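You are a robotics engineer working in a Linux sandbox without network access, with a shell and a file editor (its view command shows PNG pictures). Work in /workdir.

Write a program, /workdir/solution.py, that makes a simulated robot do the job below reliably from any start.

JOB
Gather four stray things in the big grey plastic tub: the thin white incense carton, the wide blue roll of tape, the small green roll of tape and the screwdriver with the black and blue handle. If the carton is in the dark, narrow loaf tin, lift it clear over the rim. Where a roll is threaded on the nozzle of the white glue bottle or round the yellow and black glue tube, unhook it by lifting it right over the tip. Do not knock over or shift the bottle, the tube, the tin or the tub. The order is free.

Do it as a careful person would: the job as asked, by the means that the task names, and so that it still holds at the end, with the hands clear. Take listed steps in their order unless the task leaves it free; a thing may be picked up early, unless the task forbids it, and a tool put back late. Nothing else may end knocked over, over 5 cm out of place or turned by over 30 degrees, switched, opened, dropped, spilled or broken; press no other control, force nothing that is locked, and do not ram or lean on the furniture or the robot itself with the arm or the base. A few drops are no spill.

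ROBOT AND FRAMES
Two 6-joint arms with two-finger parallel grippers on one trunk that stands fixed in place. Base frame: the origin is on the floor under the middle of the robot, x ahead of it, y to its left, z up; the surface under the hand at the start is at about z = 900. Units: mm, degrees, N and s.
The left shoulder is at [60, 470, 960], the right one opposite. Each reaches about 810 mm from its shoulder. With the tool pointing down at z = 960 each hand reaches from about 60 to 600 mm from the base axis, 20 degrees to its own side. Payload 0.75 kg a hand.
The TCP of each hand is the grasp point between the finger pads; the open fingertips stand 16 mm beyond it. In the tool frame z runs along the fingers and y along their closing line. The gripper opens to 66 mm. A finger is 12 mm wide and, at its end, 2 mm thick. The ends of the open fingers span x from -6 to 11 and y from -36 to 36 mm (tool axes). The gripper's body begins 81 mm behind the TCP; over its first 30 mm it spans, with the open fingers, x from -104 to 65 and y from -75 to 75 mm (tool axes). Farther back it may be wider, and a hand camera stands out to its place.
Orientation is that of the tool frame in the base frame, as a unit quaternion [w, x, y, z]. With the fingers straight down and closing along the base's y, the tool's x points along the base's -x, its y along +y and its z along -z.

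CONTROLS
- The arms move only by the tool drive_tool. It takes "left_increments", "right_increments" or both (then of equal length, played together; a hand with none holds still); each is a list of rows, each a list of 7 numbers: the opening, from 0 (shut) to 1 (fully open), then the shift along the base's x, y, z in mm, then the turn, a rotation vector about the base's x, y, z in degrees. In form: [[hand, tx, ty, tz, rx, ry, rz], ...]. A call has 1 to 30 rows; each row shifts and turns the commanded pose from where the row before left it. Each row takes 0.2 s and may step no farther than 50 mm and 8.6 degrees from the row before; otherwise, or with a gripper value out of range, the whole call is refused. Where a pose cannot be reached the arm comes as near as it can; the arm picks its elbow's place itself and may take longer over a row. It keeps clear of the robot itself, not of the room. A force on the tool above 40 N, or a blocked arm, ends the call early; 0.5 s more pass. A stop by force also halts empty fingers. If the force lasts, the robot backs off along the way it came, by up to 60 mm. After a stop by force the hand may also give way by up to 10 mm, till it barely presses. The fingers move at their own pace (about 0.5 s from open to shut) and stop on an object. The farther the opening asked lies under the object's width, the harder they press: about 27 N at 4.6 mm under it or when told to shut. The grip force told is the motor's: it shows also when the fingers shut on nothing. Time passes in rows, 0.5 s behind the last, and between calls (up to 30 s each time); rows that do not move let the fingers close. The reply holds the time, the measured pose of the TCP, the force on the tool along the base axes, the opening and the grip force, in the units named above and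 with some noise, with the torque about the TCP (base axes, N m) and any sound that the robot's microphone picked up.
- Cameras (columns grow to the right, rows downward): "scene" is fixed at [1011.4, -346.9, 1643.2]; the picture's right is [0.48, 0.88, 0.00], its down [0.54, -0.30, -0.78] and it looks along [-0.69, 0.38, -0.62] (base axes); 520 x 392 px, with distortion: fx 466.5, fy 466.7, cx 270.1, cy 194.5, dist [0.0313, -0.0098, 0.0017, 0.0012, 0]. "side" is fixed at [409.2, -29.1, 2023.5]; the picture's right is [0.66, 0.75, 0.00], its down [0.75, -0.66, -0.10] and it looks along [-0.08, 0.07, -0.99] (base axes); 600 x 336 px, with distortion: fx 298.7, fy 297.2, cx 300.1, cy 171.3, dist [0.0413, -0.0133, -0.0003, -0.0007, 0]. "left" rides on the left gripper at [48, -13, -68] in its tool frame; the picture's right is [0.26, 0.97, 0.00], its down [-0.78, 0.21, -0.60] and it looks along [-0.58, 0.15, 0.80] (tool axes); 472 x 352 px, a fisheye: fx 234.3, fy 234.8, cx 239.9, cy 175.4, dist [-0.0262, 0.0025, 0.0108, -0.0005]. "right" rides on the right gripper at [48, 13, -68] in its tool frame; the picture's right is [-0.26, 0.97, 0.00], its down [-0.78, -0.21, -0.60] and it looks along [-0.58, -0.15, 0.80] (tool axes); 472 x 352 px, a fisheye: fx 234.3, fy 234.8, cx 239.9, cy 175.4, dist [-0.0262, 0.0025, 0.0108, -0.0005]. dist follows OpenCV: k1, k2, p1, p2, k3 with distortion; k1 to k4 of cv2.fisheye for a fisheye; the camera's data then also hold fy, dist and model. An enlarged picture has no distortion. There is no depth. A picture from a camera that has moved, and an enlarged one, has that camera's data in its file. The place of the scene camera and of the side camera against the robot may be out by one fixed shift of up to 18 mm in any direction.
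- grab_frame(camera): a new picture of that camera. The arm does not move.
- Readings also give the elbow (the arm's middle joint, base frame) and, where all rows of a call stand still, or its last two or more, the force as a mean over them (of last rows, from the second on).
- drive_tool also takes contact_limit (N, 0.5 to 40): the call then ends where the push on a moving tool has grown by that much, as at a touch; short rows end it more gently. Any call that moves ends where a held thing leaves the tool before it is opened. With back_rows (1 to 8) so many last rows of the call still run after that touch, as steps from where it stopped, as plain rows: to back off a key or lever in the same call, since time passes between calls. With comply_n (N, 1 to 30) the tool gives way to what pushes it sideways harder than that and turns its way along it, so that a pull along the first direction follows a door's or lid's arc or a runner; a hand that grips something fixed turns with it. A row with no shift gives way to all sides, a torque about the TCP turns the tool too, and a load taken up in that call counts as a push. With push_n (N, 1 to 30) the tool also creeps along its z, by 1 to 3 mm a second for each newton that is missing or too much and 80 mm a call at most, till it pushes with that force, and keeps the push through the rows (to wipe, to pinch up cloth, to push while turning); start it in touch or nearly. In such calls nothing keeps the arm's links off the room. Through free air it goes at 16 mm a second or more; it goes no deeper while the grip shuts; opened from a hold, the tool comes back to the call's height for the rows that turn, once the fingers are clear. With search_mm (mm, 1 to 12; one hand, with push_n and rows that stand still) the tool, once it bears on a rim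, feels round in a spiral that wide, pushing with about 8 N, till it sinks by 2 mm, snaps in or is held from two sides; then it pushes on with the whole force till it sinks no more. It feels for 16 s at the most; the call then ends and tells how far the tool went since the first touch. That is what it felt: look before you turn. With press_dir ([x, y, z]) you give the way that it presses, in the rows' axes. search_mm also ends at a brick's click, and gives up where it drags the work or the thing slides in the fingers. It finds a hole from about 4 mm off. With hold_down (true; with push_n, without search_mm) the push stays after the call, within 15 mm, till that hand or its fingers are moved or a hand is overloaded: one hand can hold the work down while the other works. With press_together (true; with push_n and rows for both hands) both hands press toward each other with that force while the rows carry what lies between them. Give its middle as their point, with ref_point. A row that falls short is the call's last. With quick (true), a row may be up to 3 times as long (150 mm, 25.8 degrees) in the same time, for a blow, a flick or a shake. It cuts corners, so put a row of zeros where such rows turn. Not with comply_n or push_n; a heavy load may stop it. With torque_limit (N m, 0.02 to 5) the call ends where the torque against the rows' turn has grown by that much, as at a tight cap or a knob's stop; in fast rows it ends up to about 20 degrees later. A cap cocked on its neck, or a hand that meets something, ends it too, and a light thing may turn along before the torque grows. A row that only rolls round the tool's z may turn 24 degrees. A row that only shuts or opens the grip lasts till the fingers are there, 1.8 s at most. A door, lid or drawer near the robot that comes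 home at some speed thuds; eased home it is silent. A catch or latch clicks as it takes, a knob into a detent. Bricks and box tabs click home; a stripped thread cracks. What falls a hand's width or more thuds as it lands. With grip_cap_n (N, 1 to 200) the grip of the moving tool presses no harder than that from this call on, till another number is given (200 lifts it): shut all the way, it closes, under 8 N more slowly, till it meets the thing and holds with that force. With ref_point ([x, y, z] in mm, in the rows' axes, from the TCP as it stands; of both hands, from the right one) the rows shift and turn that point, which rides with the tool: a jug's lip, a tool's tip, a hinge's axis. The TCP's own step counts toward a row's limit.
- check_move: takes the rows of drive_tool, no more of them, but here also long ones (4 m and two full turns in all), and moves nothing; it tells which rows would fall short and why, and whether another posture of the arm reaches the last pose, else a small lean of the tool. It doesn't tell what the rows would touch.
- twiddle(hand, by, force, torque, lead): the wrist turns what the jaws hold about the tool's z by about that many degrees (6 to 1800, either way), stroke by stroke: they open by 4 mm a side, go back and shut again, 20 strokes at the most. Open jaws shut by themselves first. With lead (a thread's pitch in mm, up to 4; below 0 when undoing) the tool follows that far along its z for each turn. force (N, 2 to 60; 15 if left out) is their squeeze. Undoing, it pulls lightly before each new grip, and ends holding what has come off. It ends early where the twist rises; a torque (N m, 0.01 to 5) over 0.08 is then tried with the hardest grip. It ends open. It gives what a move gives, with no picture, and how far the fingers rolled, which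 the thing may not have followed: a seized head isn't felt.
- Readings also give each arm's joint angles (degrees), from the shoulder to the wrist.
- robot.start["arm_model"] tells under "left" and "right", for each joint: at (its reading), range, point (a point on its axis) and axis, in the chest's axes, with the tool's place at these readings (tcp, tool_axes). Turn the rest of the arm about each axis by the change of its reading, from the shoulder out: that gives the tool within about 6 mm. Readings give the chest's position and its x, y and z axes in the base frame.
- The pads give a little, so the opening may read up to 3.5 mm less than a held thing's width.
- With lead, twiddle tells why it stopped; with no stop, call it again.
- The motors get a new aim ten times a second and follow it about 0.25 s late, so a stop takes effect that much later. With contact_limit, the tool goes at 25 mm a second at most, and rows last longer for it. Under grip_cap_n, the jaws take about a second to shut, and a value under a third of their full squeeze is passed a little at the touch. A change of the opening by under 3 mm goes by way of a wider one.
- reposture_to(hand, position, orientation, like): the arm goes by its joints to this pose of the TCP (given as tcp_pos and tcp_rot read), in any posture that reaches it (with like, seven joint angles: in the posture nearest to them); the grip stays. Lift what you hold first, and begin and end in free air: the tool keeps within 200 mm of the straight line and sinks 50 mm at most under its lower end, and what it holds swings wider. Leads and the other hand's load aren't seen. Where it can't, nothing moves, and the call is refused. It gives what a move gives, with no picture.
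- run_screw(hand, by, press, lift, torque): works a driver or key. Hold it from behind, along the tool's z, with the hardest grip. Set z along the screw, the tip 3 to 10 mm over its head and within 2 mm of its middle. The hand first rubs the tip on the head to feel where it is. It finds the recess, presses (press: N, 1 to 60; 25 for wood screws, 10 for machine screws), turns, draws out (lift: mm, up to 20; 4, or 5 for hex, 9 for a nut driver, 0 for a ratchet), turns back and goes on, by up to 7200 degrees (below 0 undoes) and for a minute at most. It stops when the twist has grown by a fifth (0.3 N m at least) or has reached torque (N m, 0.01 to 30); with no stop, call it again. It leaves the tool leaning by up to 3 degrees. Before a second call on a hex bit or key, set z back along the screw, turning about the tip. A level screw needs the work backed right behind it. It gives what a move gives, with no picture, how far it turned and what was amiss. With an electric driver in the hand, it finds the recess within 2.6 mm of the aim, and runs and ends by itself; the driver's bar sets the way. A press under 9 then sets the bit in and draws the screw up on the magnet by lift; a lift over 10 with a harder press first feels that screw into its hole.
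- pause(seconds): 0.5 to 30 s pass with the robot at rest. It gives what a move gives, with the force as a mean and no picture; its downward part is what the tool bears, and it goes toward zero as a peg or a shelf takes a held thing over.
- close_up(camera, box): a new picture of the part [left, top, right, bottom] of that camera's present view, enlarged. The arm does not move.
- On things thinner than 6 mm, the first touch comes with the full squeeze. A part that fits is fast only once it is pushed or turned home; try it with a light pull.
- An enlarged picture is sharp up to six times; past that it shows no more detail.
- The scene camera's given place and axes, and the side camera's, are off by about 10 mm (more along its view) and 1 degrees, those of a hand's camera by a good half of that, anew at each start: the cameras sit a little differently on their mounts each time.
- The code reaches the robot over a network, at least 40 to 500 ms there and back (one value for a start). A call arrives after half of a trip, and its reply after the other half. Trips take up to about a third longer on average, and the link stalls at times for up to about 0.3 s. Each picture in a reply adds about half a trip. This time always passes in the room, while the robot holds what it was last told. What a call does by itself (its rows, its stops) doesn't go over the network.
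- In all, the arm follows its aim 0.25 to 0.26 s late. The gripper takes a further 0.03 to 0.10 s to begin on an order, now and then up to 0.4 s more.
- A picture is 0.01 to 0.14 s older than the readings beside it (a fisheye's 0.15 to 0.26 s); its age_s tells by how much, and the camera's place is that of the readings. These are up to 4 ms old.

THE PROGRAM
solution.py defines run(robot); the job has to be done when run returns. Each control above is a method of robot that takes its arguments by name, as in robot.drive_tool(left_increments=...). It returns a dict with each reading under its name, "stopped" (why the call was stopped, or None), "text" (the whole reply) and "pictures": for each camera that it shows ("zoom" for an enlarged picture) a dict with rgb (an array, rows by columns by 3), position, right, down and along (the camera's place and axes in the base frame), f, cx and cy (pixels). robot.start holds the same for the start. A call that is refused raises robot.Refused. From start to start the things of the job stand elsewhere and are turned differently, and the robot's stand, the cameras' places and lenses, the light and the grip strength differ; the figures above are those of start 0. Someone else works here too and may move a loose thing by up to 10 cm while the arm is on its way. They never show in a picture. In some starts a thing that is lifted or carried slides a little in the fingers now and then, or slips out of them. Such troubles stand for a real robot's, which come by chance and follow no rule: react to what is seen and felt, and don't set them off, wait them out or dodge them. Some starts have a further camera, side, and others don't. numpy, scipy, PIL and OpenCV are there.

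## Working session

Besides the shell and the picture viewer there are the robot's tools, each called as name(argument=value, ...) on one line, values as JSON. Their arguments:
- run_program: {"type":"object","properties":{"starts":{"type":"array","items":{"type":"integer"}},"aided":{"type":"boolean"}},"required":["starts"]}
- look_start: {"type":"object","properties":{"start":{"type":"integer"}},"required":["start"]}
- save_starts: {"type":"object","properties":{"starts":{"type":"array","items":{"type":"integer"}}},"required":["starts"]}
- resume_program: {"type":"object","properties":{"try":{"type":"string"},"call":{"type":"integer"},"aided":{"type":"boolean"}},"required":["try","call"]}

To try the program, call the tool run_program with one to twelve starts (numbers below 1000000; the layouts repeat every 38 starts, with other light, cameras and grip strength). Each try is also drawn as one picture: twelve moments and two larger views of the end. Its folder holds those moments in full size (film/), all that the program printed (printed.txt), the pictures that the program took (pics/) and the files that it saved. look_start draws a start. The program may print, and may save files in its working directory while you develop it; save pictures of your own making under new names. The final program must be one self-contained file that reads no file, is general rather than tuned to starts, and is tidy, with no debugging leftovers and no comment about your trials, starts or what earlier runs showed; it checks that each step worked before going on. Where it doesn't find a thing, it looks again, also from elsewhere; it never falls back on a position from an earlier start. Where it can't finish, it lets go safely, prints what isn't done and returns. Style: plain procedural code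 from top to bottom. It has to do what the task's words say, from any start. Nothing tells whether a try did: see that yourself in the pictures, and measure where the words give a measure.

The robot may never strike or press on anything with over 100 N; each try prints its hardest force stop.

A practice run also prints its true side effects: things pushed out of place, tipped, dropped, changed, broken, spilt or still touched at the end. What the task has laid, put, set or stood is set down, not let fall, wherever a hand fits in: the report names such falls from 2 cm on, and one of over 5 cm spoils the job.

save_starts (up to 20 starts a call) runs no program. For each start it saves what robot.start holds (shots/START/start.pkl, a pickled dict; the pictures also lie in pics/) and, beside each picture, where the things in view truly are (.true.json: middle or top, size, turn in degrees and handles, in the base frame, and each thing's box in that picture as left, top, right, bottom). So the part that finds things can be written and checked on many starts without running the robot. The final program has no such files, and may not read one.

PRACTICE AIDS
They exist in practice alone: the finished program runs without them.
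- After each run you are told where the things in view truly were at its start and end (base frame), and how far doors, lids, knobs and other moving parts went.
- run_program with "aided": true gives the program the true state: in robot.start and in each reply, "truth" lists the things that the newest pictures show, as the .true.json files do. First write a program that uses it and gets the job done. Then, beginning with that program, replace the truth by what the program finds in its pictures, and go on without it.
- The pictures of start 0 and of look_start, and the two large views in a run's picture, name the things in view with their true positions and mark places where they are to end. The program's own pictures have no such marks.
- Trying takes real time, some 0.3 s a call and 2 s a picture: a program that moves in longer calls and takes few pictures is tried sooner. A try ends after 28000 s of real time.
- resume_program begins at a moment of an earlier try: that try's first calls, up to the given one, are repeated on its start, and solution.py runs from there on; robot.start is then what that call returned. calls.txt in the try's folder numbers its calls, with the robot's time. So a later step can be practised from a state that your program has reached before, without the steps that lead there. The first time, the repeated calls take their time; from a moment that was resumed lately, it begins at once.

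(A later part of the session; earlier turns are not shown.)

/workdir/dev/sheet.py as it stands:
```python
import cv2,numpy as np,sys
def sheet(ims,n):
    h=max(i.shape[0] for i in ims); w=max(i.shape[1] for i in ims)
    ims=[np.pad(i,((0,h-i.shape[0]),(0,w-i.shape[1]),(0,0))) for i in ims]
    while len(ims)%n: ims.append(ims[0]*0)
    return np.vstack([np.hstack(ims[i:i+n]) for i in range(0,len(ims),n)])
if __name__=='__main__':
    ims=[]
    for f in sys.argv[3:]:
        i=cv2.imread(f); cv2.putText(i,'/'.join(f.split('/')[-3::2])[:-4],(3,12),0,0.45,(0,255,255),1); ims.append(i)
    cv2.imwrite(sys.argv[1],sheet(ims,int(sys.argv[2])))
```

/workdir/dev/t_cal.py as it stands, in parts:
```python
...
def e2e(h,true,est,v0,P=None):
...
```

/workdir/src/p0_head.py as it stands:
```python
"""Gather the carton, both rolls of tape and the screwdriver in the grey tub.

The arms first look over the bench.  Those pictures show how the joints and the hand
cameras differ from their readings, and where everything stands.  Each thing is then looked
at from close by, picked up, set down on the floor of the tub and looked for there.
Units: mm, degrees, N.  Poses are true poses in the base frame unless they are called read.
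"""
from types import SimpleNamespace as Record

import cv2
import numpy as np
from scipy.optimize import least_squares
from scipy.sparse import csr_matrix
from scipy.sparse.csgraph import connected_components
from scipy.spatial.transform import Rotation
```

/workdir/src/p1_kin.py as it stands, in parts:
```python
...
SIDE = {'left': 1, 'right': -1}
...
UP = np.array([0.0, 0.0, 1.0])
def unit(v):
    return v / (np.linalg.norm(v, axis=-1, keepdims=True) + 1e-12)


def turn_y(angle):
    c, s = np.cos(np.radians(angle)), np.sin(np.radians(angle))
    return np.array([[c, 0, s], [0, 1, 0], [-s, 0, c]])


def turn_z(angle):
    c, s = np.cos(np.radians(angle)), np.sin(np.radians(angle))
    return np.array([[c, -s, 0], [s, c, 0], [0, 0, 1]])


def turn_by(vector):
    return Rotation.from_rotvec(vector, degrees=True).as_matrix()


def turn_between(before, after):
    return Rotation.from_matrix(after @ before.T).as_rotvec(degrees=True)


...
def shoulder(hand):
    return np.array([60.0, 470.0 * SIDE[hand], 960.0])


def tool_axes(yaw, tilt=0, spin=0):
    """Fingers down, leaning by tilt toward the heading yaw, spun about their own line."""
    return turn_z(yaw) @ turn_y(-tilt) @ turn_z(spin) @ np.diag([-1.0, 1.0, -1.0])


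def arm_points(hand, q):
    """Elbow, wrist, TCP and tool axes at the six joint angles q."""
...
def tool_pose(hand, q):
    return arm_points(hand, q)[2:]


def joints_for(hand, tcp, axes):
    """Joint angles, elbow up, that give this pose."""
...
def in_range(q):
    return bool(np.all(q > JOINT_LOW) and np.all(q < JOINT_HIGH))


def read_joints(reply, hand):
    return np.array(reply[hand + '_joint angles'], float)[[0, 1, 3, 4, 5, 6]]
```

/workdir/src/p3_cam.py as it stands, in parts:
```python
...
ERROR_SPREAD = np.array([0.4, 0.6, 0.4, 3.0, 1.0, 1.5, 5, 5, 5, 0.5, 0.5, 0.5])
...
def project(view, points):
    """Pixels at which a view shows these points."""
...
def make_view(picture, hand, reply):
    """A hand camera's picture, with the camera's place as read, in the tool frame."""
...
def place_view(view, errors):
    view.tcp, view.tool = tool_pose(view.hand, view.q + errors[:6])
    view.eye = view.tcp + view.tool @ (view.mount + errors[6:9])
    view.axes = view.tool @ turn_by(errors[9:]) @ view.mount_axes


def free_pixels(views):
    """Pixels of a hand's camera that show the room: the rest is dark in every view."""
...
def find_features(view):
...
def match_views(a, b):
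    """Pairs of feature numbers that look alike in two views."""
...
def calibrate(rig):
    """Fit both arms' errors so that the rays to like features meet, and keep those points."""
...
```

```bash
cd /workdir && cat > dev/t_lag.py <<'E'
import sys,pickle,time
exec(''.join(open('src/'+f).read() for f in('p0_head.py','p1_kin.py','p3_cam.py')))
np.set_printoptions(precision=2, suppress=True, linewidth=200)
for st in '09':
    L=pickle.load(open(f'runs/005_start{st}/log.pkl','rb'))
    for h in SIDE:
        G=[e for e in L if e['kind']=='go' and e['h']==h]
        A=np.array([joints_for(h,e['p'],e['R']) for e in G]); Q=np.array([read_joints(e['reply'],h) for e in G])
        d=np.diff(Q,axis=0); lag=(Q-A)[1:]; Q=Q[1:]
        pts=[arm_points(h,q) for q in Q]; hd=np.array([[np.cos(np.radians(-SIDE[h]*q[0])),np.sin(np.radians(-SIDE[h]*q[0])),0] for q in Q])
        re,rw,rt=[np.array([(p[k]-shoulder(h))@x for p,x in zip(pts,hd)]) for k in range(3)]
        com=(rw+rt)/2
        tq={1:(re*1.0+rw*0.5+com*1.0)/1000,2:((rw-re)*.7+(com-re))/1000,4:(com-rw)/100}
        for j in range(6):
            s=''
            for sg in (1,-1):
                k=d[:,j]*sg>1.0
                t=tq.get(j,np.zeros(len(Q)))
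                if k.sum()<3: continue
                c=np.polyfit(t[k]+1e-6*np.arange(k.sum()),lag[k,j],1) if j in tq else [0,lag[k,j].mean()]
                s+=f' | {sg:+d} n{k.sum()} mean {lag[k,j].mean():.2f} sd {lag[k,j].std():.2f} slope {c[0]:.2f} ic {c[1]:.2f} res {(lag[k,j]-np.polyval(c,t[k])).std():.2f} t {t.min():.2f}..{t.max():.2f}'
            print(st,h,j,s)
E
python3 dev/t_lag.py
```

```text
0 left 0  | +1 n14 mean -0.09 sd 0.46 slope 0.00 ic -0.09 res 0.46 t 0.00..0.00 | -1 n22 mean 0.06 sd 0.27 slope 0.00 ic 0.06 res 0.27 t 0.00..0.00
0 left 1  | +1 n17 mean -0.15 sd 0.34 slope 0.49 ic -0.44 res 0.33 t 0.13..0.81 | -1 n16 mean 1.42 sd 0.34 slope 1.53 ic 0.69 res 0.21 t 0.13..0.81
0 left 2  | +1 n19 mean -0.20 sd 0.49 slope 10.56 ic -5.64 res 0.34 t 0.40..0.56 | -1 n15 mean 0.43 sd 0.46 slope 4.19 ic -1.54 res 0.44 t 0.40..0.56
0 left 3  | +1 n4 mean 0.37 sd 0.35 slope 0.00 ic 0.37 res 0.35 t 0.00..0.00 | -1 n3 mean -0.70 sd 0.08 slope 0.00 ic -0.70 res 0.08 t 0.00..0.00
0 left 4  | +1 n19 mean 0.02 sd 0.48 slope -0.85 ic 0.21 res 0.45 t -0.05..0.62 | -1 n17 mean 0.42 sd 0.33 slope -0.26 ic 0.53 res 0.33 t -0.05..0.62
0 left 5  | +1 n18 mean -0.09 sd 0.23 slope 0.00 ic -0.09 res 0.23 t 0.00..0.00 | -1 n18 mean 0.14 sd 0.37 slope 0.00 ic 0.14 res 0.37 t 0.00..0.00
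0 right 0  | +1 n19 mean -1.09 sd 0.38 slope 0.00 ic -1.09 res 0.38 t 0.00..0.00 | -1 n19 mean -0.77 sd 0.42 slope 0.00 ic -0.77 res 0.42 t 0.00..0.00
0 right 1  | +1 n18 mean -0.06 sd 0.66 slope -0.26 ic 0.10 res 0.66 t 0.16..0.85 | -1 n17 mean 1.56 sd 0.45 slope 1.61 ic 0.86 res 0.37 t 0.16..0.85
0 right 2  | +1 n18 mean -0.91 sd 0.75 slope 7.39 ic -4.72 res 0.71 t 0.40..0.55 | -1 n22 mean -0.45 sd 1.00 slope 11.83 ic -6.02 res 0.88 t 0.40..0.55
0 right 3  | +1 n5 mean 1.10 sd 0.34 slope 0.00 ic 1.10 res 0.34 t 0.00..0.00 | -1 n4 mean 0.20 sd 0.62 slope 0.00 ic 0.20 res 0.62 t 0.00..0.00
0 right 4  | +1 n21 mean 0.75 sd 0.89 slope -1.17 ic 0.99 res 0.87 t -0.10..0.61 | -1 n20 mean 0.81 sd 0.86 slope 1.62 ic 0.07 res 0.84 t -0.10..0.61
0 right 5  | +1 n22 mean -1.01 sd 0.40 slope 0.00 ic -1.01 res 0.40 t 0.00..0.00 | -1 n17 mean -0.66 sd 0.42 slope 0.00 ic -0.66 res 0.42 t 0.00..0.00
9 left 0  | +1 n14 mean -0.96 sd 0.57 slope 0.00 ic -0.96 res 0.57 t 0.00..0.00 | -1 n22 mean -0.89 sd 0.48 slope 0.00 ic -0.89 res 0.48 t 0.00..0.00
9 left 1  | +1 n16 mean 0.37 sd 1.00 slope 3.04 ic -1.45 res 0.92 t 0.14..0.83 | -1 n16 mean 1.48 sd 0.58 slope 1.03 ic 0.99 res 0.56 t 0.14..0.83
9 left 2  | +1 n19 mean -1.00 sd 0.98 slope 17.24 ic -9.78 res 0.77 t 0.38..0.56 | -1 n16 mean -1.43 sd 1.56 slope 25.38 ic -13.20 res 1.25 t 0.38..0.56
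9 left 3  | +1 n7 mean 1.31 sd 0.15 slope 0.00 ic 1.31 res 0.15 t 0.00..0.00 | -1 n6 mean -0.20 sd 0.20 slope 0.00 ic -0.20 res 0.20 t 0.00..0.00
9 left 4  | +1 n19 mean 1.17 sd 1.38 slope -3.11 ic 1.86 res 1.23 t -0.03..0.62 | -1 n17 mean 1.30 sd 1.11 slope 0.02 ic 1.29 res 1.11 t -0.03..0.62
9 left 5  | +1 n17 mean -1.00 sd 0.49 slope 0.00 ic -1.00 res 0.49 t 0.00..0.00 | -1 n18 mean -0.61 sd 0.45 slope 0.00 ic -0.61 res 0.45 t 0.00..0.00
9 right 0  | +1 n19 mean -0.23 sd 0.38 slope 0.00 ic -0.23 res 0.38 t 0.00..0.00 | -1 n19 mean 0.11 sd 0.33 slope 0.00 ic 0.11 res 0.33 t 0.00..0.00
9 right 1  | +1 n19 mean -0.09 sd 0.26 slope -0.45 ic 0.18 res 0.25 t 0.16..0.85 | -1 n16 mean 1.30 sd 0.30 slope 1.63 ic 0.60 res 0.17 t 0.16..0.85
9 right 2  | +1 n18 mean -0.19 sd 0.36 slope 2.73 ic -1.60 res 0.35 t 0.41..0.55 | -1 n22 mean 0.34 sd 0.50 slope 5.41 ic -2.23 res 0.46 t 0.41..0.55
9 right 3  | +1 n9 mean 0.21 sd 0.64 slope 0.00 ic 0.21 res 0.64 t 0.00..0.00 | -1 n7 mean -0.47 sd 0.35 slope 0.00 ic -0.47 res 0.35 t 0.00..0.00
9 right 4  | +1 n21 mean -0.17 sd 0.36 slope 0.31 ic -0.24 res 0.36 t -0.10..0.62 | -1 n20 mean 0.12 sd 0.36 slope 0.67 ic -0.18 res 0.35 t -0.10..0.62
9 right 5  | +1 n22 mean -0.17 sd 0.30 slope 0.00 ic -0.17 res 0.30 t 0.00..0.00 | -1 n18 mean -0.08 sd 0.37 slope 0.00 ic -0.08 res 0.37 t 0.00..0.00
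```

```bash
cd /workdir && cat > dev/t_design.py <<'E'
import sys,pickle,time
exec(''.join(open('src/'+f).read() for f in('p0_head.py','p1_kin.py','p3_cam.py')))
sys.path.insert(0,'dev')
from t_cal import e2e
np.set_printoptions(precision=2, suppress=True, linewidth=200)
L=pickle.load(open(f'runs/005_start9/log.pkl','rb')); E=[e for e in L if e['kind']=='pic' and e['tag']=='r']
V=[make_view(e['pic'],e['cam'],e['reply']) for e in E]
P=np.vstack([np.load('runs/005_start0/pts.npy')+[50,25,0],np.load('runs/005_start9/pts.npy')-[50,25,0]])
P=P[(P[:,0]>0)&(P[:,0]<1500)&(abs(P[:,1])<1200)&(P[:,2]>800)]
rng=np.random.default_rng(1); P=P[rng.choice(len(P),500,replace=False)]
for h in SIDE:
    v0=[v for v in V if v.hand==h][0]; free=free_pixels([v for v in V if v.hand==h])
    cands=[]
    while len(cands)<300:
        hd=5*rng.integers(-1,12); r=10*rng.integers(22,58); z=10*rng.integers(113,130); tilt=5*rng.integers(-3,9); spin=15*rng.integers(-10,11)
        yaw=-SIDE[h]*hd; p=shoulder(h)*[1,1,0]+turn_z(yaw)[:,0]*r+UP*z; R=tool_axes(yaw,tilt,spin); q=joints_for(h,p,R)
        if not in_range(q) or q[2]<30 or q[4]>118 or p[0]>600 or p[0]<260 or p[1]*SIDE[h]<-20: continue
        if (p+R@[54,0,-81])[2]<1170 or (p+R@[-112,0,-92])[2]<1180: continue
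        v=Record(**vars(v0)); v.q=q; place_view(v,np.zeros(12)); uv=project(v,P).round().astype(int)
        ok=(uv[:,0]>0)&(uv[:,0]<472)&(uv[:,1]>0)&(uv[:,1]<352); ok[ok]=free[uv[ok,1],uv[ok,0]]
        aim=v.eye+(R@turn_y(-15)[:,2])*(v.eye[2]-900)/-(R@turn_y(-15)[:,2])[2]
        if not(330<aim[0]<760): continue
        d=P-v.eye; D=np.linalg.norm(d,axis=1); u=d/D[:,None]; Jx=(np.eye(3)-u[:,:,None]*u[:,None,:])/D[:,None,None]
        Jc=[]
        for k in range(12):
            w=Record(**vars(v)); place_view(w,np.eye(12)[k]*ERROR_SPREAD*.01); Jc.append((unit(P-w.eye)@w.axes@v.axes.T-u)*100)
        Jc=np.stack(Jc,-1); wt=ok*0.3/np.radians(.12)**2
        cands.append(((hd,r,z,tilt,spin),np.einsum('n,nki,nkj->nij',wt,Jx,Jx),np.einsum('n,nki,nkj->nij',wt,Jx,Jc),np.einsum('n,nki,nkj->ij',wt,Jc,Jc),q,aim))
    G=np.stack([e2e(h,np.zeros(12),np.eye(12)[k]*ERROR_SPREAD*.01,v0)*100 for k in range(12)],1)
    q=joints_for(h,np.array([450,200*SIDE[h],920.]),tool_axes(-30*SIDE[h],15))
    Z=np.array([(tool_pose(h,q+(np.eye(12)[k]*ERROR_SPREAD*.01)[:6])[0]-tool_pose(h,q)[0])[2]*100 for k in range(12)])
    def cost(S,show=False):
        A=sum(cands[i][1] for i in S)+np.eye(3)*1e-6; B=sum(cands[i][2] for i in S); C=sum(cands[i][3] for i in S)+np.eye(12)
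        cov=np.linalg.inv(C-np.einsum('nki,nkj->ij',B,np.linalg.solve(A,B)))
        if show: print(np.sqrt(np.diag(G@cov@G.T)),np.sqrt(Z@cov@Z),np.sqrt(np.diag(cov))*ERROR_SPREAD)
        return np.trace(G@cov@G.T)+0.3*Z@cov@Z
    S=list(range(14)); cost(S,True)
    for it in range(2):
        for k in range(len(S)):
            S[k]=min((i for i in range(len(cands)) if i not in S),key=lambda i:cost(S[:k]+[i]+S[k+1:]))
    cost(S,True)
    for i in sorted(S,key=lambda i:cands[i][0][4]): print(h,tuple(map(int,cands[i][0])),cands[i][4],cands[i][5])
E
python3 dev/t_design.py
```

```text
[0.32 0.2  0.47] 0.5877350952106971 [0.4  0.06 0.1  0.02 0.09 0.47 0.19 0.42 0.28 0.01 0.02 0.47]
[0.13 0.1  0.23] 0.279465379788069 [0.4  0.04 0.05 0.01 0.03 0.47 0.17 0.42 0.21 0.01 0.01 0.47]
left (-5, 270, 1250, 35, -120) [  -5.    -29.57   86.59   -0.     87.98 -120.  ] [519.51 450.47 900.  ]
left (-5, 510, 1210, 30, -120) [  -5.     19.54   38.18   -0.     92.27 -120.  ] [703.81 480.3  900.  ]
left (5, 380, 1150, 40, -105) [   5.    -19.81  102.03    0.     57.77 -105.  ] [610.68 374.48 900.  ]
left (25, 420, 1130, -5, -90) [ 25.    19.64  49.57   0.   115.79 -90.  ] [397.69 276.75 900.  ]
left (0, 400, 1150, 0, -90) [ -0.    11.94  56.85  -0.   111.21 -90.  ] [447.89 432.73 900.  ]
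left (-5, 230, 1290, 30, -75) [ -5.   -27.35  73.15  -0.   104.2  -75.  ] [535.71 418.44 900.  ]
left (-5, 400, 1160, 10, -60) [ -5.     4.59  65.45  -0.    99.96 -60.  ] [518.19 467.92 900.  ]
left (40, 440, 1270, 30, -45) [ 40.    11.22  36.89  -0.   101.89 -45.  ] [563.64 -50.26 900.  ]
left (35, 420, 1130, 5, -45) [ 35.    10.87  62.55  -0.   101.58 -45.  ] [414.29 183.43 900.  ]
left (45, 420, 1130, 25, -15) [ 45.    -3.82  84.67   0.    74.15 -15.  ] [446.69  50.99 900.  ]
left (15, 260, 1290, 30, 0) [ 15.   -22.65  70.02  -0.   102.63  -0.  ] [645.51 300.58 900.  ]
left (50, 380, 1280, 25, 90) [ 50.     3.25  43.68   0.   108.07  90.  ] [491.21  87.01 900.  ]
left (40, 550, 1130, 35, 90) [40.   16.45 61.47 -0.   67.08 90.  ] [646.74  40.05 900.  ]
left (30, 410, 1290, 40, 120) [ 30.    -3.41  56.54  -0.    86.87 120.  ] [700.4  205.29 900.  ]
[0.21 0.15 0.31] 0.5273059320095017 [0.4  0.06 0.08 0.02 0.07 0.47 0.15 0.41 0.23 0.01 0.02 0.47]
[0.11 0.1  0.18] 0.26260691702435957 [0.4  0.04 0.05 0.01 0.04 0.47 0.15 0.41 0.17 0.01 0.01 0.47]
right (45, 320, 1130, 35, -75) [ 45.   -28.66 110.65   0.    63.01  75.  ] [ 454.26 -140.67  900.  ]
right (55, 460, 1240, 25, -30) [ 55.    17.02  33.3   -0.   104.69  30.  ] [487.46  88.53 900.  ]
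right (50, 360, 1290, 30, -30) [ 50.    -4.5   52.88   0.   101.62  30.  ] [542.12  38.09 900.  ]
right (10, 370, 1130, 0, -15) [ 10.     3.81  71.83   0.   104.35  15.  ] [ 457.86 -396.3   900.  ]
right (40, 340, 1160, 5, 15) [ 40.    -4.05  75.48  -0.   103.57 -15.  ] [ 351.8 -195.5  900. ]
right (-5, 330, 1150, -10, 30) [ -5.     3.72  68.58  -0.   117.7  -30.  ] [ 374.17 -467.86  900.  ]
right (45, 510, 1210, 40, 45) [ 45.     8.81  58.51  -0.    72.68 -45.  ] [604.39 178.72 900.  ]
right (35, 380, 1180, 0, 45) [ 35.    10.29  52.92   0.   116.79 -45.  ] [ 367.11 -204.67  900.  ]
right (25, 350, 1150, -5, 45) [ 25.     4.46  67.18   0.   113.36 -45.  ] [ 358.76 -291.63  900.  ]
right (5, 310, 1280, 25, 75) [  5.   -11.65  61.06  -0.   105.59 -75.  ] [ 548.89 -342.1   900.  ]
right (-5, 340, 1290, 20, 90) [ -5.     1.41  41.63  -0.   116.96 -90.  ] [ 534.09 -430.26  900.  ]
right (-5, 230, 1240, 30, 105) [  -5.    -33.68   89.09   -0.     94.59 -105.  ] [ 455.45 -438.58  900.  ]
right (-5, 440, 1140, 30, 120) [  -5.     -2.88   83.22    0.     69.67 -120.  ] [ 603.36 -488.62  900.  ]
right (20, 340, 1260, 40, 150) [  20.   -20.2   80.     0.    80.2 -150. ] [ 560.92 -256.54  900.  ]
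```

```bash
cd /workdir && df -h . | tail -1; du -sh runs/*; ls runs/005_start9/pics | head -8; python3 - <<'E'
import pickle,numpy as np
from collections import Counter
for s in range(0,38,3):
    d=pickle.load(open(f'shots/{s}/start.pkl','rb')); print(s,d['left_tcp_pos'],d['right_tcp_pos'],d['chest position'],d['left_gripper_width'])
import cv2
L=pickle.load(open('runs/005_start9/log.pkl','rb')); E=[e for e in L if e['kind']=='pic']
import glob
f=sorted(glob.glob('runs/005_start9/pics/*right.png'))[:3]; print(f)
for x in f: print(np.abs(cv2.imread(x)[...,::-1].astype(int)-E[0]['pic']['rgb']).max())
E
```

```text
/dev/vda        252G  1.8G   80G   3% /
7.1M	runs/003_start0
23M	runs/004_start0
127M	runs/005_start0
131M	runs/005_start9
23M	runs/006_start0
000_left.json
000_left.png
000_right.json
000_right.png
000_scene.json
000_scene.png
000_side.json
000_side.png
0 [300.6, 470.0, 1190.6] [250.9, -146.3, 1192.8] [0.2, 0.1, 960.0] 66.0
3 [300.6, 470.0, 1192.4] [253.0, -142.4, 1192.4] [-0.0, 0.1, 959.8] 66.0
6 [264.9, 120.0, 1192.3] [300.6, -470.1, 1158.8] [-0.0, -0.1, 959.9] 66.0
9 [263.8, 120.7, 1192.6] [300.8, -470.1, 1158.3] [-0.0, -0.1, 960.1] 66.1
12 [300.6, 470.2, 1189.1] [253.1, -140.4, 1192.9] [-0.1, 0.1, 960.0] 66.0
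15 [300.8, 470.2, 1190.1] [254.3, -140.6, 1192.1] [0.0, 0.0, 959.9] 66.0
18 [298.0, 192.8, 1193.2] [300.7, -470.2, 1158.4] [-0.1, 0.1, 960.1] 66.0
21 [300.3, 470.0, 1189.0] [284.2, -211.5, 1192.6] [0.1, 0.2, 960.1] 66.0
24 [300.8, 469.8, 1191.9] [261.0, -127.5, 1192.7] [-0.2, 0.1, 960.0] 66.0
27 [300.4, 470.1, 1157.8] [300.7, -470.3, 1158.4] [0.1, -0.2, 960.0] 66.0
30 [300.7, 469.9, 1188.0] [254.9, -138.1, 1192.5] [-0.1, 0.1, 960.1] 66.0
33 [301.1, 469.9, 1186.4] [259.1, -130.7, 1191.9] [0.0, 0.2, 959.9] 66.0
36 [300.9, 469.8, 1189.1] [298.9, -190.4, 1192.4] [0.1, -0.1, 960.0] 66.0
['runs/005_start9/pics/000_right.png', 'runs/005_start9/pics/003_right.png', 'runs/005_start9/pics/006_right.png']
229
0
214
```

```bash
cd /workdir && cat > src/p2_move.py <<'E'
# ---------------------------------------------------------------- moving the arms

# Friction leaves each joint off its aim by a lag: one while it rises, one while it falls.
LAG_RISING = np.array([-0.15, -0.5, 0.2, -0.2, -0.35, -0.25])
LAG_FALLING = np.array([0.15, 1.3, 0.95, 0.2, 0.35, 0.25])
FULL_OPENING = 66.0


def joints_now(rig, hand):
    return read_joints(rig.reply, hand) + rig.errors[hand][:6]


def pose_now(rig, hand):
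    return tool_pose(hand, joints_now(rig, hand))


def reposture(rig, hand, q):
    """Go by the joints to a posture in free air, which also settles what the arm's aim is."""
    aim = q - rig.errors[hand][:6]
    tcp, axes = tool_pose(hand, aim)
    x, y, z, w = Rotation.from_matrix(axes).as_quat()
    rig.reply = rig.robot.reposture_to(hand=hand, position=tcp.tolist(), orientation=[w, x, y, z],
                                       like=np.insert(aim, 2, 0).tolist())
    rig.aim[hand] = aim


def drive(rig, hand, path, opening=None, step=30, **options):
    """Take an arm through these joint positions, aiming past each by the joints' lag."""
    if opening is not None:
        rig.opening[hand] = float(np.clip(opening, 0, FULL_OPENING))
    grip, lag = rig.opening[hand] / FULL_OPENING, rig.lag[hand]
    last, aim = read_joints(rig.reply, hand), rig.aim[hand]
    aims, run = [aim], np.zeros(6)
    for q in np.reshape(path, (-1, 6)) - rig.errors[hand][:6]:
        moves = np.abs(q - last) > 0.04
        lead = np.where(q > last, -lag[0], -lag[1])
        taken_up = np.where(moves, last + lead, aims[-1])
        if np.abs(taken_up - aims[-1]).max() > 0.5:
            aims.append(taken_up)
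        goal, start = np.where(moves, q + lead, taken_up), aims[-1]
        (p0, r0), (p1, r1) = tool_pose(hand, start), tool_pose(hand, goal)
        count = int(max(np.linalg.norm(p1 - p0) / step, np.abs(goal - start).max() * 5 / step,
                        np.linalg.norm(turn_between(r0, r1)) * 5 / step)) + 1
        aims += list(np.linspace(start, goal, count + 1)[1:])
        run = np.where(moves, np.where((q - last) * run > 0, run, 0) + q - last, run)
        last = np.where(moves, q, last)
    poses = [tool_pose(hand, a) for a in aims + aims[-1:] * 2]
    rows = [[grip, *(p1 - p0).tolist(), *turn_between(r0, r1).tolist()]
            for (p0, r0), (p1, r1) in zip(poses, poses[1:])]
    for first in range(0, len(rows), 30):
        rig.reply = rig.robot.drive_tool(**{hand + '_increments': rows[first:first + 30]}, **options)
        if rig.reply['stopped']:
            rig.aim[hand] = read_joints(rig.reply, hand)
            return False
    rig.aim[hand] = aims[-1]
    seen = read_joints(rig.reply, hand) - aims[-1]
    lag += np.where(run > 0.3, seen - lag[0], 0) + np.where(run < -0.3, seen - lag[1], 0)
    return True


def straight(hand, start, end, spacing=10):
    """Joint positions along the straight way between two poses."""
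    shift, turn = end[0] - start[0], turn_between(start[1], end[1])
    count = int(max(np.linalg.norm(shift) / spacing, np.linalg.norm(turn) / 4)) + 1
    return np.array([joints_for(hand, start[0] + t * shift, turn_by(t * turn) @ start[1])
                     for t in np.arange(1, count + 1) / count])


E
cat > src/p4_survey.py <<'E'
# ---------------------------------------------------------------- looking over the bench

# Heading from the shoulder toward the middle, reach, height, tilt and spin of the tool.
SURVEY = [(-5, 270, 1250, 35, -120), (0, 400, 1150, 0, -90), (5, 400, 1150, 35, -60),
          (10, 370, 1140, 0, 0), (10, 260, 1290, 30, 20), (5, 330, 1280, 25, 90),
          (15, 440, 1150, 30, 130), (25, 420, 1140, -5, 80), (25, 350, 1160, -5, -30),
          (30, 480, 1170, 15, -90), (40, 440, 1270, 30, -45), (45, 330, 1140, 30, -15),
          (40, 360, 1170, 0, 30), (50, 380, 1280, 25, 90), (45, 520, 1150, 25, 120),
          (55, 460, 1190, 15, 0)]
PARKED = (0, 260, 1200, 0, 0)


def posture(hand, toward, reach, height, tilt, spin):
    yaw = -SIDE[hand] * toward
    tcp = shoulder(hand) * [1, 1, 0] + turn_z(yaw)[:, 0] * reach + UP * height
    return joints_for(hand, tcp, tool_axes(yaw, tilt, spin * SIDE[hand]))


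def take_view(rig, hand):
    view = make_view(rig.robot.grab_frame(camera=hand)['pictures'][hand], hand, rig.reply)
    place_view(view, rig.errors[hand])
    view.free = rig.free.get(hand)
    return view


def add_view(rig, view):
    """Keep a view for the calibration."""
    find_features(view)
    for number, other in enumerate(rig.views):
        pairs = match_views(view, other)
        if len(pairs) >= 12:
            rig.matches.append((len(rig.views), number, pairs))
    rig.views.append(view)


def survey(rig):
    for hand in SIDE:
        reposture(rig, hand, posture(hand, *PARKED))
    for hand in SIDE:
        views = []
        for place in SURVEY:
            drive(rig, hand, [posture(hand, *place)], FULL_OPENING, step=38)
            views.append(take_view(rig, hand))
        drive(rig, hand, [posture(hand, *PARKED)], step=38)
        rig.free[hand] = free_pixels(views)
        for view in views:
            view.free = rig.free[hand]
            add_view(rig, view)
    return calibrate(rig)


def new_rig(robot):
    return Record(robot=robot, reply=robot.start, aim={}, views=[], matches=[], free={},
                  opening={hand: FULL_OPENING for hand in SIDE},
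                  lag={hand: np.array([LAG_RISING, LAG_FALLING]) for hand in SIDE},
                  errors={hand: np.zeros(12) for hand in SIDE})


E
cat > dev/proxy.py <<'E'

import pickle, time, traceback
np.set_printoptions(precision=2, suppress=True, linewidth=200)
class Proxy:
    def __init__(s, robot):
        s.r = robot; s.start = robot.start; s.Refused = robot.Refused; s.log = [('start', {}, robot.start)]
    def __getattr__(s, name):
        def call(**kw):
            try: r = getattr(s.r, name)(**kw)
            except s.Refused as e:
                s.log.append((name, kw, str(e))); raise
            s.log.append((name, kw, r)); return r
        return call
_run = run
def run(robot):
    p = Proxy(robot); t = time.time()
    try: _run(p)
    except Exception: print(traceback.format_exc())
    finally:
        pickle.dump(p.log, open('log.pkl', 'wb')); print('real %.0f s, %d calls' % (time.time() - t, len(p.log)))
E
cat > dev/x1.py <<'E'
def run(robot):
    rig = new_rig(robot)
    n = survey(rig)
    print(n, rig.errors['left'], rig.errors['right'])
    for hand in SIDE:
        rig.robot.grab_frame(camera='scene') if hand == 'left' else None
        p, R = tool_pose(hand, posture(hand, -5, 420, 1150, 20, 0))
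        drive(rig, hand, [joints_for(hand, p, R)])
        for dz in (-100, -140, -150, -145, -135, -100):
            drive(rig, hand, straight(hand, pose_now(rig, hand), (p + UP * dz, R)), step=12)
            print(hand[0], dz, pose_now(rig, hand)[0] - p - UP * dz, turn_between(R, pose_now(rig, hand)[1]))
E
cat src/p0_head.py src/p1_kin.py src/p2_move.py src/p3_cam.py src/p4_survey.py dev/x1.py dev/proxy.py > solution.py
python3 - <<'E'
exec(open('/workdir/solution.py').read())
for h in SIDE:
    for s in SURVEY+[PARKED]:
        q=posture(h,*s); print(h,s,q,in_range(q),tool_pose(h,q)[0])
E
```

```text
left (-5, 270, 1250, 35, -120) [  -5.    -29.57   86.59   -0.     87.98 -120.  ] True [ 328.97  493.53 1250.  ]
left (0, 400, 1150, 0, -90) [ -0.    11.94  56.85  -0.   111.21 -90.  ] True [ 460.  470. 1150.]
left (5, 400, 1150, 35, -60) [  5.   -13.23  94.04   0.    64.2  -60.  ] True [ 458.48  435.14 1150.  ]
left (10, 370, 1140, 0, 0) [ 10.     4.39  69.11  -0.   106.5    0.  ] True [ 424.38  405.75 1140.  ]
left (10, 260, 1290, 30, 20) [ 10.   -22.65  70.02  -0.   102.63  20.  ] True [ 316.05  424.85 1290.  ]
left (5, 330, 1280, 25, 90) [  5.    -7.81  57.09   0.   105.72  90.  ] True [ 388.74  441.24 1280.  ]
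left (15, 440, 1150, 30, 130) [ 15.    -2.51  80.85  -0.    71.67 130.  ] True [ 485.01  356.12 1150.  ]
left (25, 420, 1140, -5, 80) [ 25.    20.84  45.63   0.   118.53  80.  ] True [ 440.65  292.5  1140.  ]
left (25, 350, 1160, -5, -30) [ 25.     5.23  64.15   0.   115.62 -30.  ] True [ 377.21  322.08 1160.  ]
left (30, 480, 1170, 15, -90) [ 30.    21.73  39.08  -0.   104.19 -90.  ] True [ 475.69  230.   1170.  ]
left (40, 440, 1270, 30, -45) [ 40.    11.22  36.89  -0.   101.89 -45.  ] True [ 397.06  187.17 1270.  ]
left (45, 330, 1140, 30, -15) [ 45.   -23.49 103.1    0.    70.39 -15.  ] True [ 293.35  236.65 1140.  ]
left (40, 360, 1170, 0, 30) [ 40.     4.53  62.84  -0.   112.62  30.  ] True [ 335.78  238.6  1170.  ]
left (50, 380, 1280, 25, 90) [ 50.     3.25  43.68   0.   108.07  90.  ] True [ 304.26  178.9  1280.  ]
left (45, 520, 1150, 25, 120) [ 45.    19.35  49.61   0.    86.04 120.  ] True [ 427.7  102.3 1150. ]
left (55, 460, 1190, 15, 0) [ 55.    18.91  39.22  -0.   106.87   0.  ] True [ 323.85   93.19 1190.  ]
left (0, 260, 1200, 0, 0) [ -0.   -12.8   76.27  -0.   116.53  -0.  ] True [ 320.  470. 1200.]
right (-5, 270, 1250, 35, -120) [  -5.    -29.57   86.59   -0.     87.98 -120.  ] True [ 328.97 -493.53 1250.  ]
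right (0, 400, 1150, 0, -90) [  0.    11.94  56.85   0.   111.21 -90.  ] True [ 460. -470. 1150.]
right (5, 400, 1150, 35, -60) [  5.   -13.23  94.04   0.    64.2  -60.  ] True [ 458.48 -435.14 1150.  ]
right (10, 370, 1140, 0, 0) [ 10.     4.39  69.11   0.   106.5    0.  ] True [ 424.38 -405.75 1140.  ]
right (10, 260, 1290, 30, 20) [ 10.   -22.65  70.02  -0.   102.63  20.  ] True [ 316.05 -424.85 1290.  ]
right (5, 330, 1280, 25, 90) [  5.    -7.81  57.09   0.   105.72  90.  ] True [ 388.74 -441.24 1280.  ]
right (15, 440, 1150, 30, 130) [ 15.    -2.51  80.85  -0.    71.67 130.  ] True [ 485.01 -356.12 1150.  ]
right (25, 420, 1140, -5, 80) [ 25.    20.84  45.63   0.   118.53  80.  ] True [ 440.65 -292.5  1140.  ]
right (25, 350, 1160, -5, -30) [ 25.     5.23  64.15   0.   115.62 -30.  ] True [ 377.21 -322.08 1160.  ]
right (30, 480, 1170, 15, -90) [ 30.    21.73  39.08  -0.   104.19 -90.  ] True [ 475.69 -230.   1170.  ]
right (40, 440, 1270, 30, -45) [ 40.    11.22  36.89  -0.   101.89 -45.  ] True [ 397.06 -187.17 1270.  ]
right (45, 330, 1140, 30, -15) [ 45.   -23.49 103.1    0.    70.39 -15.  ] True [ 293.35 -236.65 1140.  ]
right (40, 360, 1170, 0, 30) [ 40.     4.53  62.84   0.   112.62  30.  ] True [ 335.78 -238.6  1170.  ]
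right (50, 380, 1280, 25, 90) [ 50.     3.25  43.68   0.   108.07  90.  ] True [ 304.26 -178.9  1280.  ]
right (45, 520, 1150, 25, 120) [ 45.    19.35  49.61   0.    86.04 120.  ] True [ 427.7 -102.3 1150. ]
right (55, 460, 1190, 15, 0) [ 55.    18.91  39.22  -0.   106.87   0.  ] True [ 323.85  -93.19 1190.  ]
right (0, 260, 1200, 0, 0) [  0.   -12.8   76.27   0.   116.53   0.  ] True [ 320. -470. 1200.]
```

```bash
cd /workdir && sed -i 's/posture(hand, -5, 420, 1150, 20, 0)/posture(hand, -15, 420, 1150, 20, 0)/' dev/x1.py && cat src/p0_head.py src/p1_kin.py src/p2_move.py src/p3_cam.py src/p4_survey.py dev/x1.py dev/proxy.py > solution.py
```

```text
(no output)
```

run_program(starts=[2,11], aided=true)

```text
start 2: the program ran to its end; ended at 174 s after 83 calls; force stops 0; side effects: none; picture: runs/007_start2/film.png
truly, at the start (base frame, mm): incense box middle [377.0, 260.0, 911.0], turned 95.0 degrees; scrap tub middle [380.0, 0.0, 945.0], turned -90.0 degrees; insulating tape middle [455.0, -236.0, 1030.0], turned 122.0 degrees; masking tape middle [340.0, -257.0, 912.0], turned -90.0 degrees; bit screwdriver middle [572.0, 453.0, 914.0], turned 108.0 degrees; contact glue tube middle [330.0, -240.0, 975.0], turned -90.0 degrees; glue bottle middle [455.0, -236.0, 987.0], turned 121.0 degrees; loaf tin middle [361.0, 259.0, 935.0], turned -175.0 degrees; support batten middle [555.0, -580.0, 922.0], turned -90.0 degrees; flat bit middle [547.0, -353.0, 903.0], turned -50.0 degrees; small heating element middle [655.0, 615.0, 934.0], turned 80.0 degrees; impact driver middle [740.0, 434.0, 1039.0], turned -67.0 degrees
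truly, at the end (base frame, mm): incense box middle [377.0, 260.0, 911.0], turned 95.0 degrees; scrap tub middle [380.0, 0.0, 945.0], turned -90.0 degrees; insulating tape middle [455.0, -236.0, 1030.0], turned 122.0 degrees; masking tape middle [340.0, -257.0, 912.0], turned -90.0 degrees; bit screwdriver middle [572.0, 453.0, 914.0], turned 108.0 degrees; contact glue tube middle [330.0, -240.0, 975.0], turned -90.0 degrees; glue bottle middle [455.0, -236.0, 987.0], turned 121.0 degrees; loaf tin middle [361.0, 259.0, 935.0], turned -175.0 degrees; middle batten screw middle [555.0, -580.0, 932.0], turned -90.0 degrees; support batten middle [555.0, -580.0, 922.0], turned -90.0 degrees; left batten screw middle [555.0, -470.0, 932.0], turned -90.0 degrees; right batten screw middle [555.0, -690.0, 932.0], turned -90.0 degrees; small heating element middle [655.0, 615.0, 934.0], turned 80.0 degrees; spare battery release button middle [621.0, -782.0, 955.0], turned to -0.0 degrees (shut 0.0, open 14.0); flat bit middle [547.0, -353.0, 903.0], turned -50.0 degrees; parts dish middle [685.0, -450.0, 918.0], turned -90.0 degrees
truly, parts that move: driver trigger slides from 0 (shut) to 8 (open) mm: -0 at the start, -0 to -0 on the way, -0 at the end; driver chuck turns from 0 (shut) to 360 (open) degrees: -0 at the start, -0 to -0 on the way, -0 at the end; direction switch slides from -4 (shut) to 4 (open) mm: -0 at the start, -0 to -0 on the way, -0 at the end; meter dial turns from 0 (shut) to 165 (open) degrees: 0 at the start, 0 to 0 on the way, 0 at the end; spare battery release button turns from 0 (shut) to 14 (open) degrees: -0 at the start, -0 to -0 on the way, -0 at the end; top tool drawer slides from 0 (shut) to 420 (open) mm: 0 at the start, 0 to 0 on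 the way, 0 at the end; battery release button turns from 0 (shut) to 14 (open) degrees: -0 at the start, -0 to -0 on the way, -0 at the end
{'left': 971, 'right': 1030} [ 0.66 -0.26  0.36 -0.66 -1.23  0.08 -4.14 -3.22  9.51  0.24 -0.12  0.02] [ -0.93  -0.11   0.15   1.28   1.44   1.08 -13.39  -1.84   8.21  -0.    -0.51   0.11]
l -100 [-0.29  0.65  2.46] [ 0.09 -0.12  0.74]
l -140 [ 0.51 -0.45 -0.86] [-0.09 -0.06  0.12]
l -150 [-0.42 -0.69  0.26] [-0.09 -0.06  0.12]
l -145 [-1.4  -0.5  -2.28] [-0.28  0.41  0.14]
l -135 [-0.61  1.25  0.48] [ 0.33  0.15 -0.05]
l -100 [-0.13  0.79 -0.57] [0.11 0.1  0.1 ]
r -100 [ 0.89 -1.12  2.5 ] [-0.31 -0.04 -0.26]
r -140 [-1.42  0.21 -0.6 ] [-0.36 -0.33  0.23]
r -150 [ 0.2   0.69 -1.23] [ 0.21  0.24 -0.12]
r -145 [-0.88  0.22 -1.79] [ 0.22  0.55 -0.03]
r -135 [-1.02 -0.49  0.66] [0.02 0.19 0.16]
r -100 [ 0.95  0.18 -1.16] [ 0.04 -0.13 -0.19]
real 165 s, 84 calls

start 11: the program ran to its end; ended at 144 s after 83 calls; force stops 0; side effects: none; picture: runs/007_start11/film.png
truly, at the start (base frame, mm): incense box middle [461.0, 147.0, 911.0], turned 80.0 degrees; scrap tub middle [480.0, -100.0, 945.0], turned -90.0 degrees; insulating tape middle [555.0, -371.0, 1030.0], turned -94.0 degrees; masking tape middle [440.0, -357.0, 912.0], turned -90.0 degrees; bit screwdriver middle [672.0, 353.0, 914.0], turned 108.0 degrees; contact glue tube middle [430.0, -340.0, 975.0], turned -90.0 degrees; glue bottle middle [555.0, -371.0, 987.0], turned -94.0 degrees; loaf tin middle [445.0, 150.0, 935.0], turned 170.0 degrees; 13 amp fuse middle [627.0, -212.0, 903.0], turned -10.0 degrees
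truly, at the end (base frame, mm): incense box middle [461.0, 147.0, 911.0], turned 80.0 degrees; scrap tub middle [480.0, -100.0, 945.0], turned -90.0 degrees; insulating tape middle [555.0, -371.0, 1030.0], turned -94.0 degrees; masking tape middle [440.0, -357.0, 912.0], turned -90.0 degrees; bit screwdriver middle [672.0, 353.0, 914.0], turned 108.0 degrees; contact glue tube middle [430.0, -340.0, 975.0], turned -90.0 degrees; glue bottle middle [555.0, -371.0, 987.0], turned -94.0 degrees; loaf tin middle [445.0, 150.0, 935.0], turned 170.0 degrees; support batten middle [655.0, -680.0, 922.0], turned -90.0 degrees; flat bit middle [647.0, -453.0, 903.0], turned -50.0 degrees; small heating element middle [755.0, 515.0, 934.0], turned 80.0 degrees; parts dish middle [785.0, -550.0, 918.0], turned -90.0 degrees; open hob middle [842.0, 670.0, 913.0], turned -90.0 degrees; large heating element middle [763.0, 798.0, 933.0], turned -53.0 degrees; spare battery release button middle [721.0, -882.0, 955.0], turned to -0.0 degrees (shut 0.0, open 14.0); scorched heating element middle [731.0, -315.0, 914.0], turned -120.0 degrees
truly, parts that move: driver trigger slides from 0 (shut) to 8 (open) mm: -0 at the start, -0 to -0 on the way, -0 at the end; direction switch slides from -4 (shut) to 4 (open) mm: -0 at the start, -0 to -0 on the way, -0 at the end; driver chuck turns from 0 (shut) to 360 (open) degrees: -0 at the start, -0 to -0 on the way, -0 at the end; meter dial turns from 0 (shut) to 165 (open) degrees: 0 at the start, 0 to 0 on the way, 0 at the end; top tool drawer slides from 0 (shut) to 420 (open) mm: 0 at the start, 0 to 0 on the way, 0 at the end; spare battery release button turns from 0 (shut) to 14 (open) degrees: -0 at the start, -0 to -0 on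 the way, -0 at the end
{'left': 903, 'right': 494} [ 0.73 -0.02 -0.16 -3.    0.3   2.7   6.52  6.02  3.08 -0.46  0.44 -0.36] [ -0.3   -0.11  -0.02   1.61  -0.34  -1.06  10.46  10.55 -20.32   0.44  -0.27  -0.17]
l -100 [-1.06 -2.36  1.8 ] [-0.09 -0.32 -0.03]
l -140 [ 0.55  0.07 -2.54] [0.13 0.26 0.09]
l -150 [-0.48 -0.22 -0.52] [0.1  0.35 0.08]
l -145 [ 0.81  0.89 -0.31] [0.13 0.25 0.19]
l -135 [-0.72  0.64 -0.21] [ 0.24 -0.13 -0.23]
l -100 [-0.86 -0.9  -0.59] [ 0.04 -0.18  0.15]
r -100 [-0.58 -3.51 -1.48] [ 0.24 -0.04 -0.03]
r -140 [ 0.25 -5.07  0.87] [ 0.49 -0.   -0.69]
r -150 [0.42 0.35 0.27] [ 0.01 -0.07 -0.2 ]
r -145 [-0.74  2.02 -2.67] [0.16 0.4  0.32]
r -135 [-0.02  1.53 -0.55] [ 0.15  0.1  -0.13]
r -100 [ 1.13 -0.29  2.07] [-0.04  0.04  0.14]
real 144 s, 84 calls
```

```bash
cd /workdir && cat > dev/base.py <<'E'
import sys,pickle,time,glob,os
sys.path.insert(0,'/workdir/dev')
from sheet import sheet
SRC=sorted(glob.glob('/workdir/src/p*.py'))
for f in SRC: exec(compile(open(f).read(),f,'exec'))
np.set_printoptions(precision=2, suppress=True, linewidth=200)
def load(d):
    return pickle.load(open(glob.glob(f'/workdir/runs/{d}*')[0]+'/log.pkl' if not d.endswith('.pkl') else d,'rb'))
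def log_views(L):
    V=[]; last=L[0][2]
    for n,(name,kw,r) in enumerate(L):
        if isinstance(r,str): continue
        if 'left_tcp_pos' in r: last=r
        if name in('grab_frame','close_up') and kw['camera'] in SIDE:
            v=make_view(list(r['pictures'].values())[0],kw['camera'],last); v.call=n; v.truth=r.get('truth'); V.append(v)
    return V
def log_rig(L,n=32):
    V=log_views(L); rig=new_rig(Record(start=L[0][2]))
    for h in SIDE:
        rig.free[h]=free_pixels([v for v in V[:n] if v.hand==h])
    for v in V: v.free=rig.free[v.hand]; place_view(v,np.zeros(12))
    for v in V[:n]: add_view(rig,v)
    rig.all=V
    return rig
def truths(L):
    T={}
    for _,_,r in L:
        if not isinstance(r,str):
            for t in r.get('truth') or []: T.setdefault(t['name'],t)
    return T
E
python3 - <<'E'
exec(open('/workdir/dev/base.py').read())
L=load('007_start11'); rig=log_rig(L)
ims=[]
for v in rig.views[16:]:
    im=v.rgb[...,::-1].copy(); im[~v.free,0]+=80; ims.append(im)
cv2.imwrite('view/a.png',sheet(ims,4))
print([len(v.rays) for v in rig.views])
M=np.zeros((32,32),int)
for i,j,p in rig.matches: M[i,j]=len(p)
print(M[16:,16:]); print(M[:16,:16])
E
```

```text
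[1077, 980, 1114, 968, 1109, 1024, 1000, 975, 976, 1000, 1076, 1033, 965, 1071, 990, 1047, 959, 725, 974, 717, 995, 579, 536, 553, 722, 630, 971, 902, 740, 908, 477, 895]
[[ 0  0  0  0  0  0  0  0  0  0  0  0  0  0  0  0]
 [36  0  0  0  0  0  0  0  0  0  0  0  0  0  0  0]
 [53 37  0  0  0  0  0  0  0  0  0  0  0  0  0  0]
 [20 17 47  0  0  0  0  0  0  0  0  0  0  0  0  0]
 [26 14 35 42  0  0  0  0  0  0  0  0  0  0  0  0]
 [14  0 15 39 33  0  0  0  0  0  0  0  0  0  0  0]
 [ 0 14 12 25 14 26  0  0  0  0  0  0  0  0  0  0]
 [ 0  0  0  0  0 14  0  0  0  0  0  0  0  0  0  0]
 [19 24 32 25 46  0  0 13  0  0  0  0  0  0  0  0]
 [20 15 24  0 23  0  0 17 27  0  0  0  0  0  0  0]
 [46 13 30 15 48  0  0  0 33 40  0  0  0  0  0  0]
 [12  0 22 15 12 18  0  0 19 14 20  0  0  0  0  0]
 [22  0 17 42 17 15  0 13 19  0 18 20  0  0  0  0]
 [16  0 20 21 33 32 14 18 23 15 32 22 21  0  0  0]
 [ 0  0  0  0 12 15  0  0 14 18 19  0  0 19  0  0]
 [ 0  0 13  0  0 13  0 16 19 20 40 34 26 35 19  0]]
[[ 0  0  0  0  0  0  0  0  0  0  0  0  0  0  0  0]
 [64  0  0  0  0  0  0  0  0  0  0  0  0  0  0  0]
 [57 54  0  0  0  0  0  0  0  0  0  0  0  0  0  0]
 [30 26 51  0  0  0  0  0  0  0  0  0  0  0  0  0]
 [21 20 32 38  0  0  0  0  0  0  0  0  0  0  0  0]
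 [32 47 26 50 19  0  0  0  0  0  0  0  0  0  0  0]
 [14 23 22 34 12 43  0  0  0  0  0  0  0  0  0  0]
 [13 19 14 19  0 36 35  0  0  0  0  0  0  0  0  0]
 [42 47 30 57 34 47 42 31  0  0  0  0  0  0  0  0]
 [20 37 25  0 19 14 21 14 46  0  0  0  0  0  0  0]
 [22 20 23 19 18  0 17 19 44 79  0  0  0  0  0  0]
 [29 21 45 39 25 13 15 16 27 16 40  0  0  0  0  0]
 [21 18 23 72 23 27 30 40 34 33 61 51  0  0  0  0]
 [12 21 27 39 20 23 31 34 48 16 33 35 50  0  0  0]
 [16 16 13 29  0 31 30 36 20 31 24  0 48 26  0  0]
 [20 15 38 20 18 16  0 16 31 30 60 68 49 39 28  0]]
```

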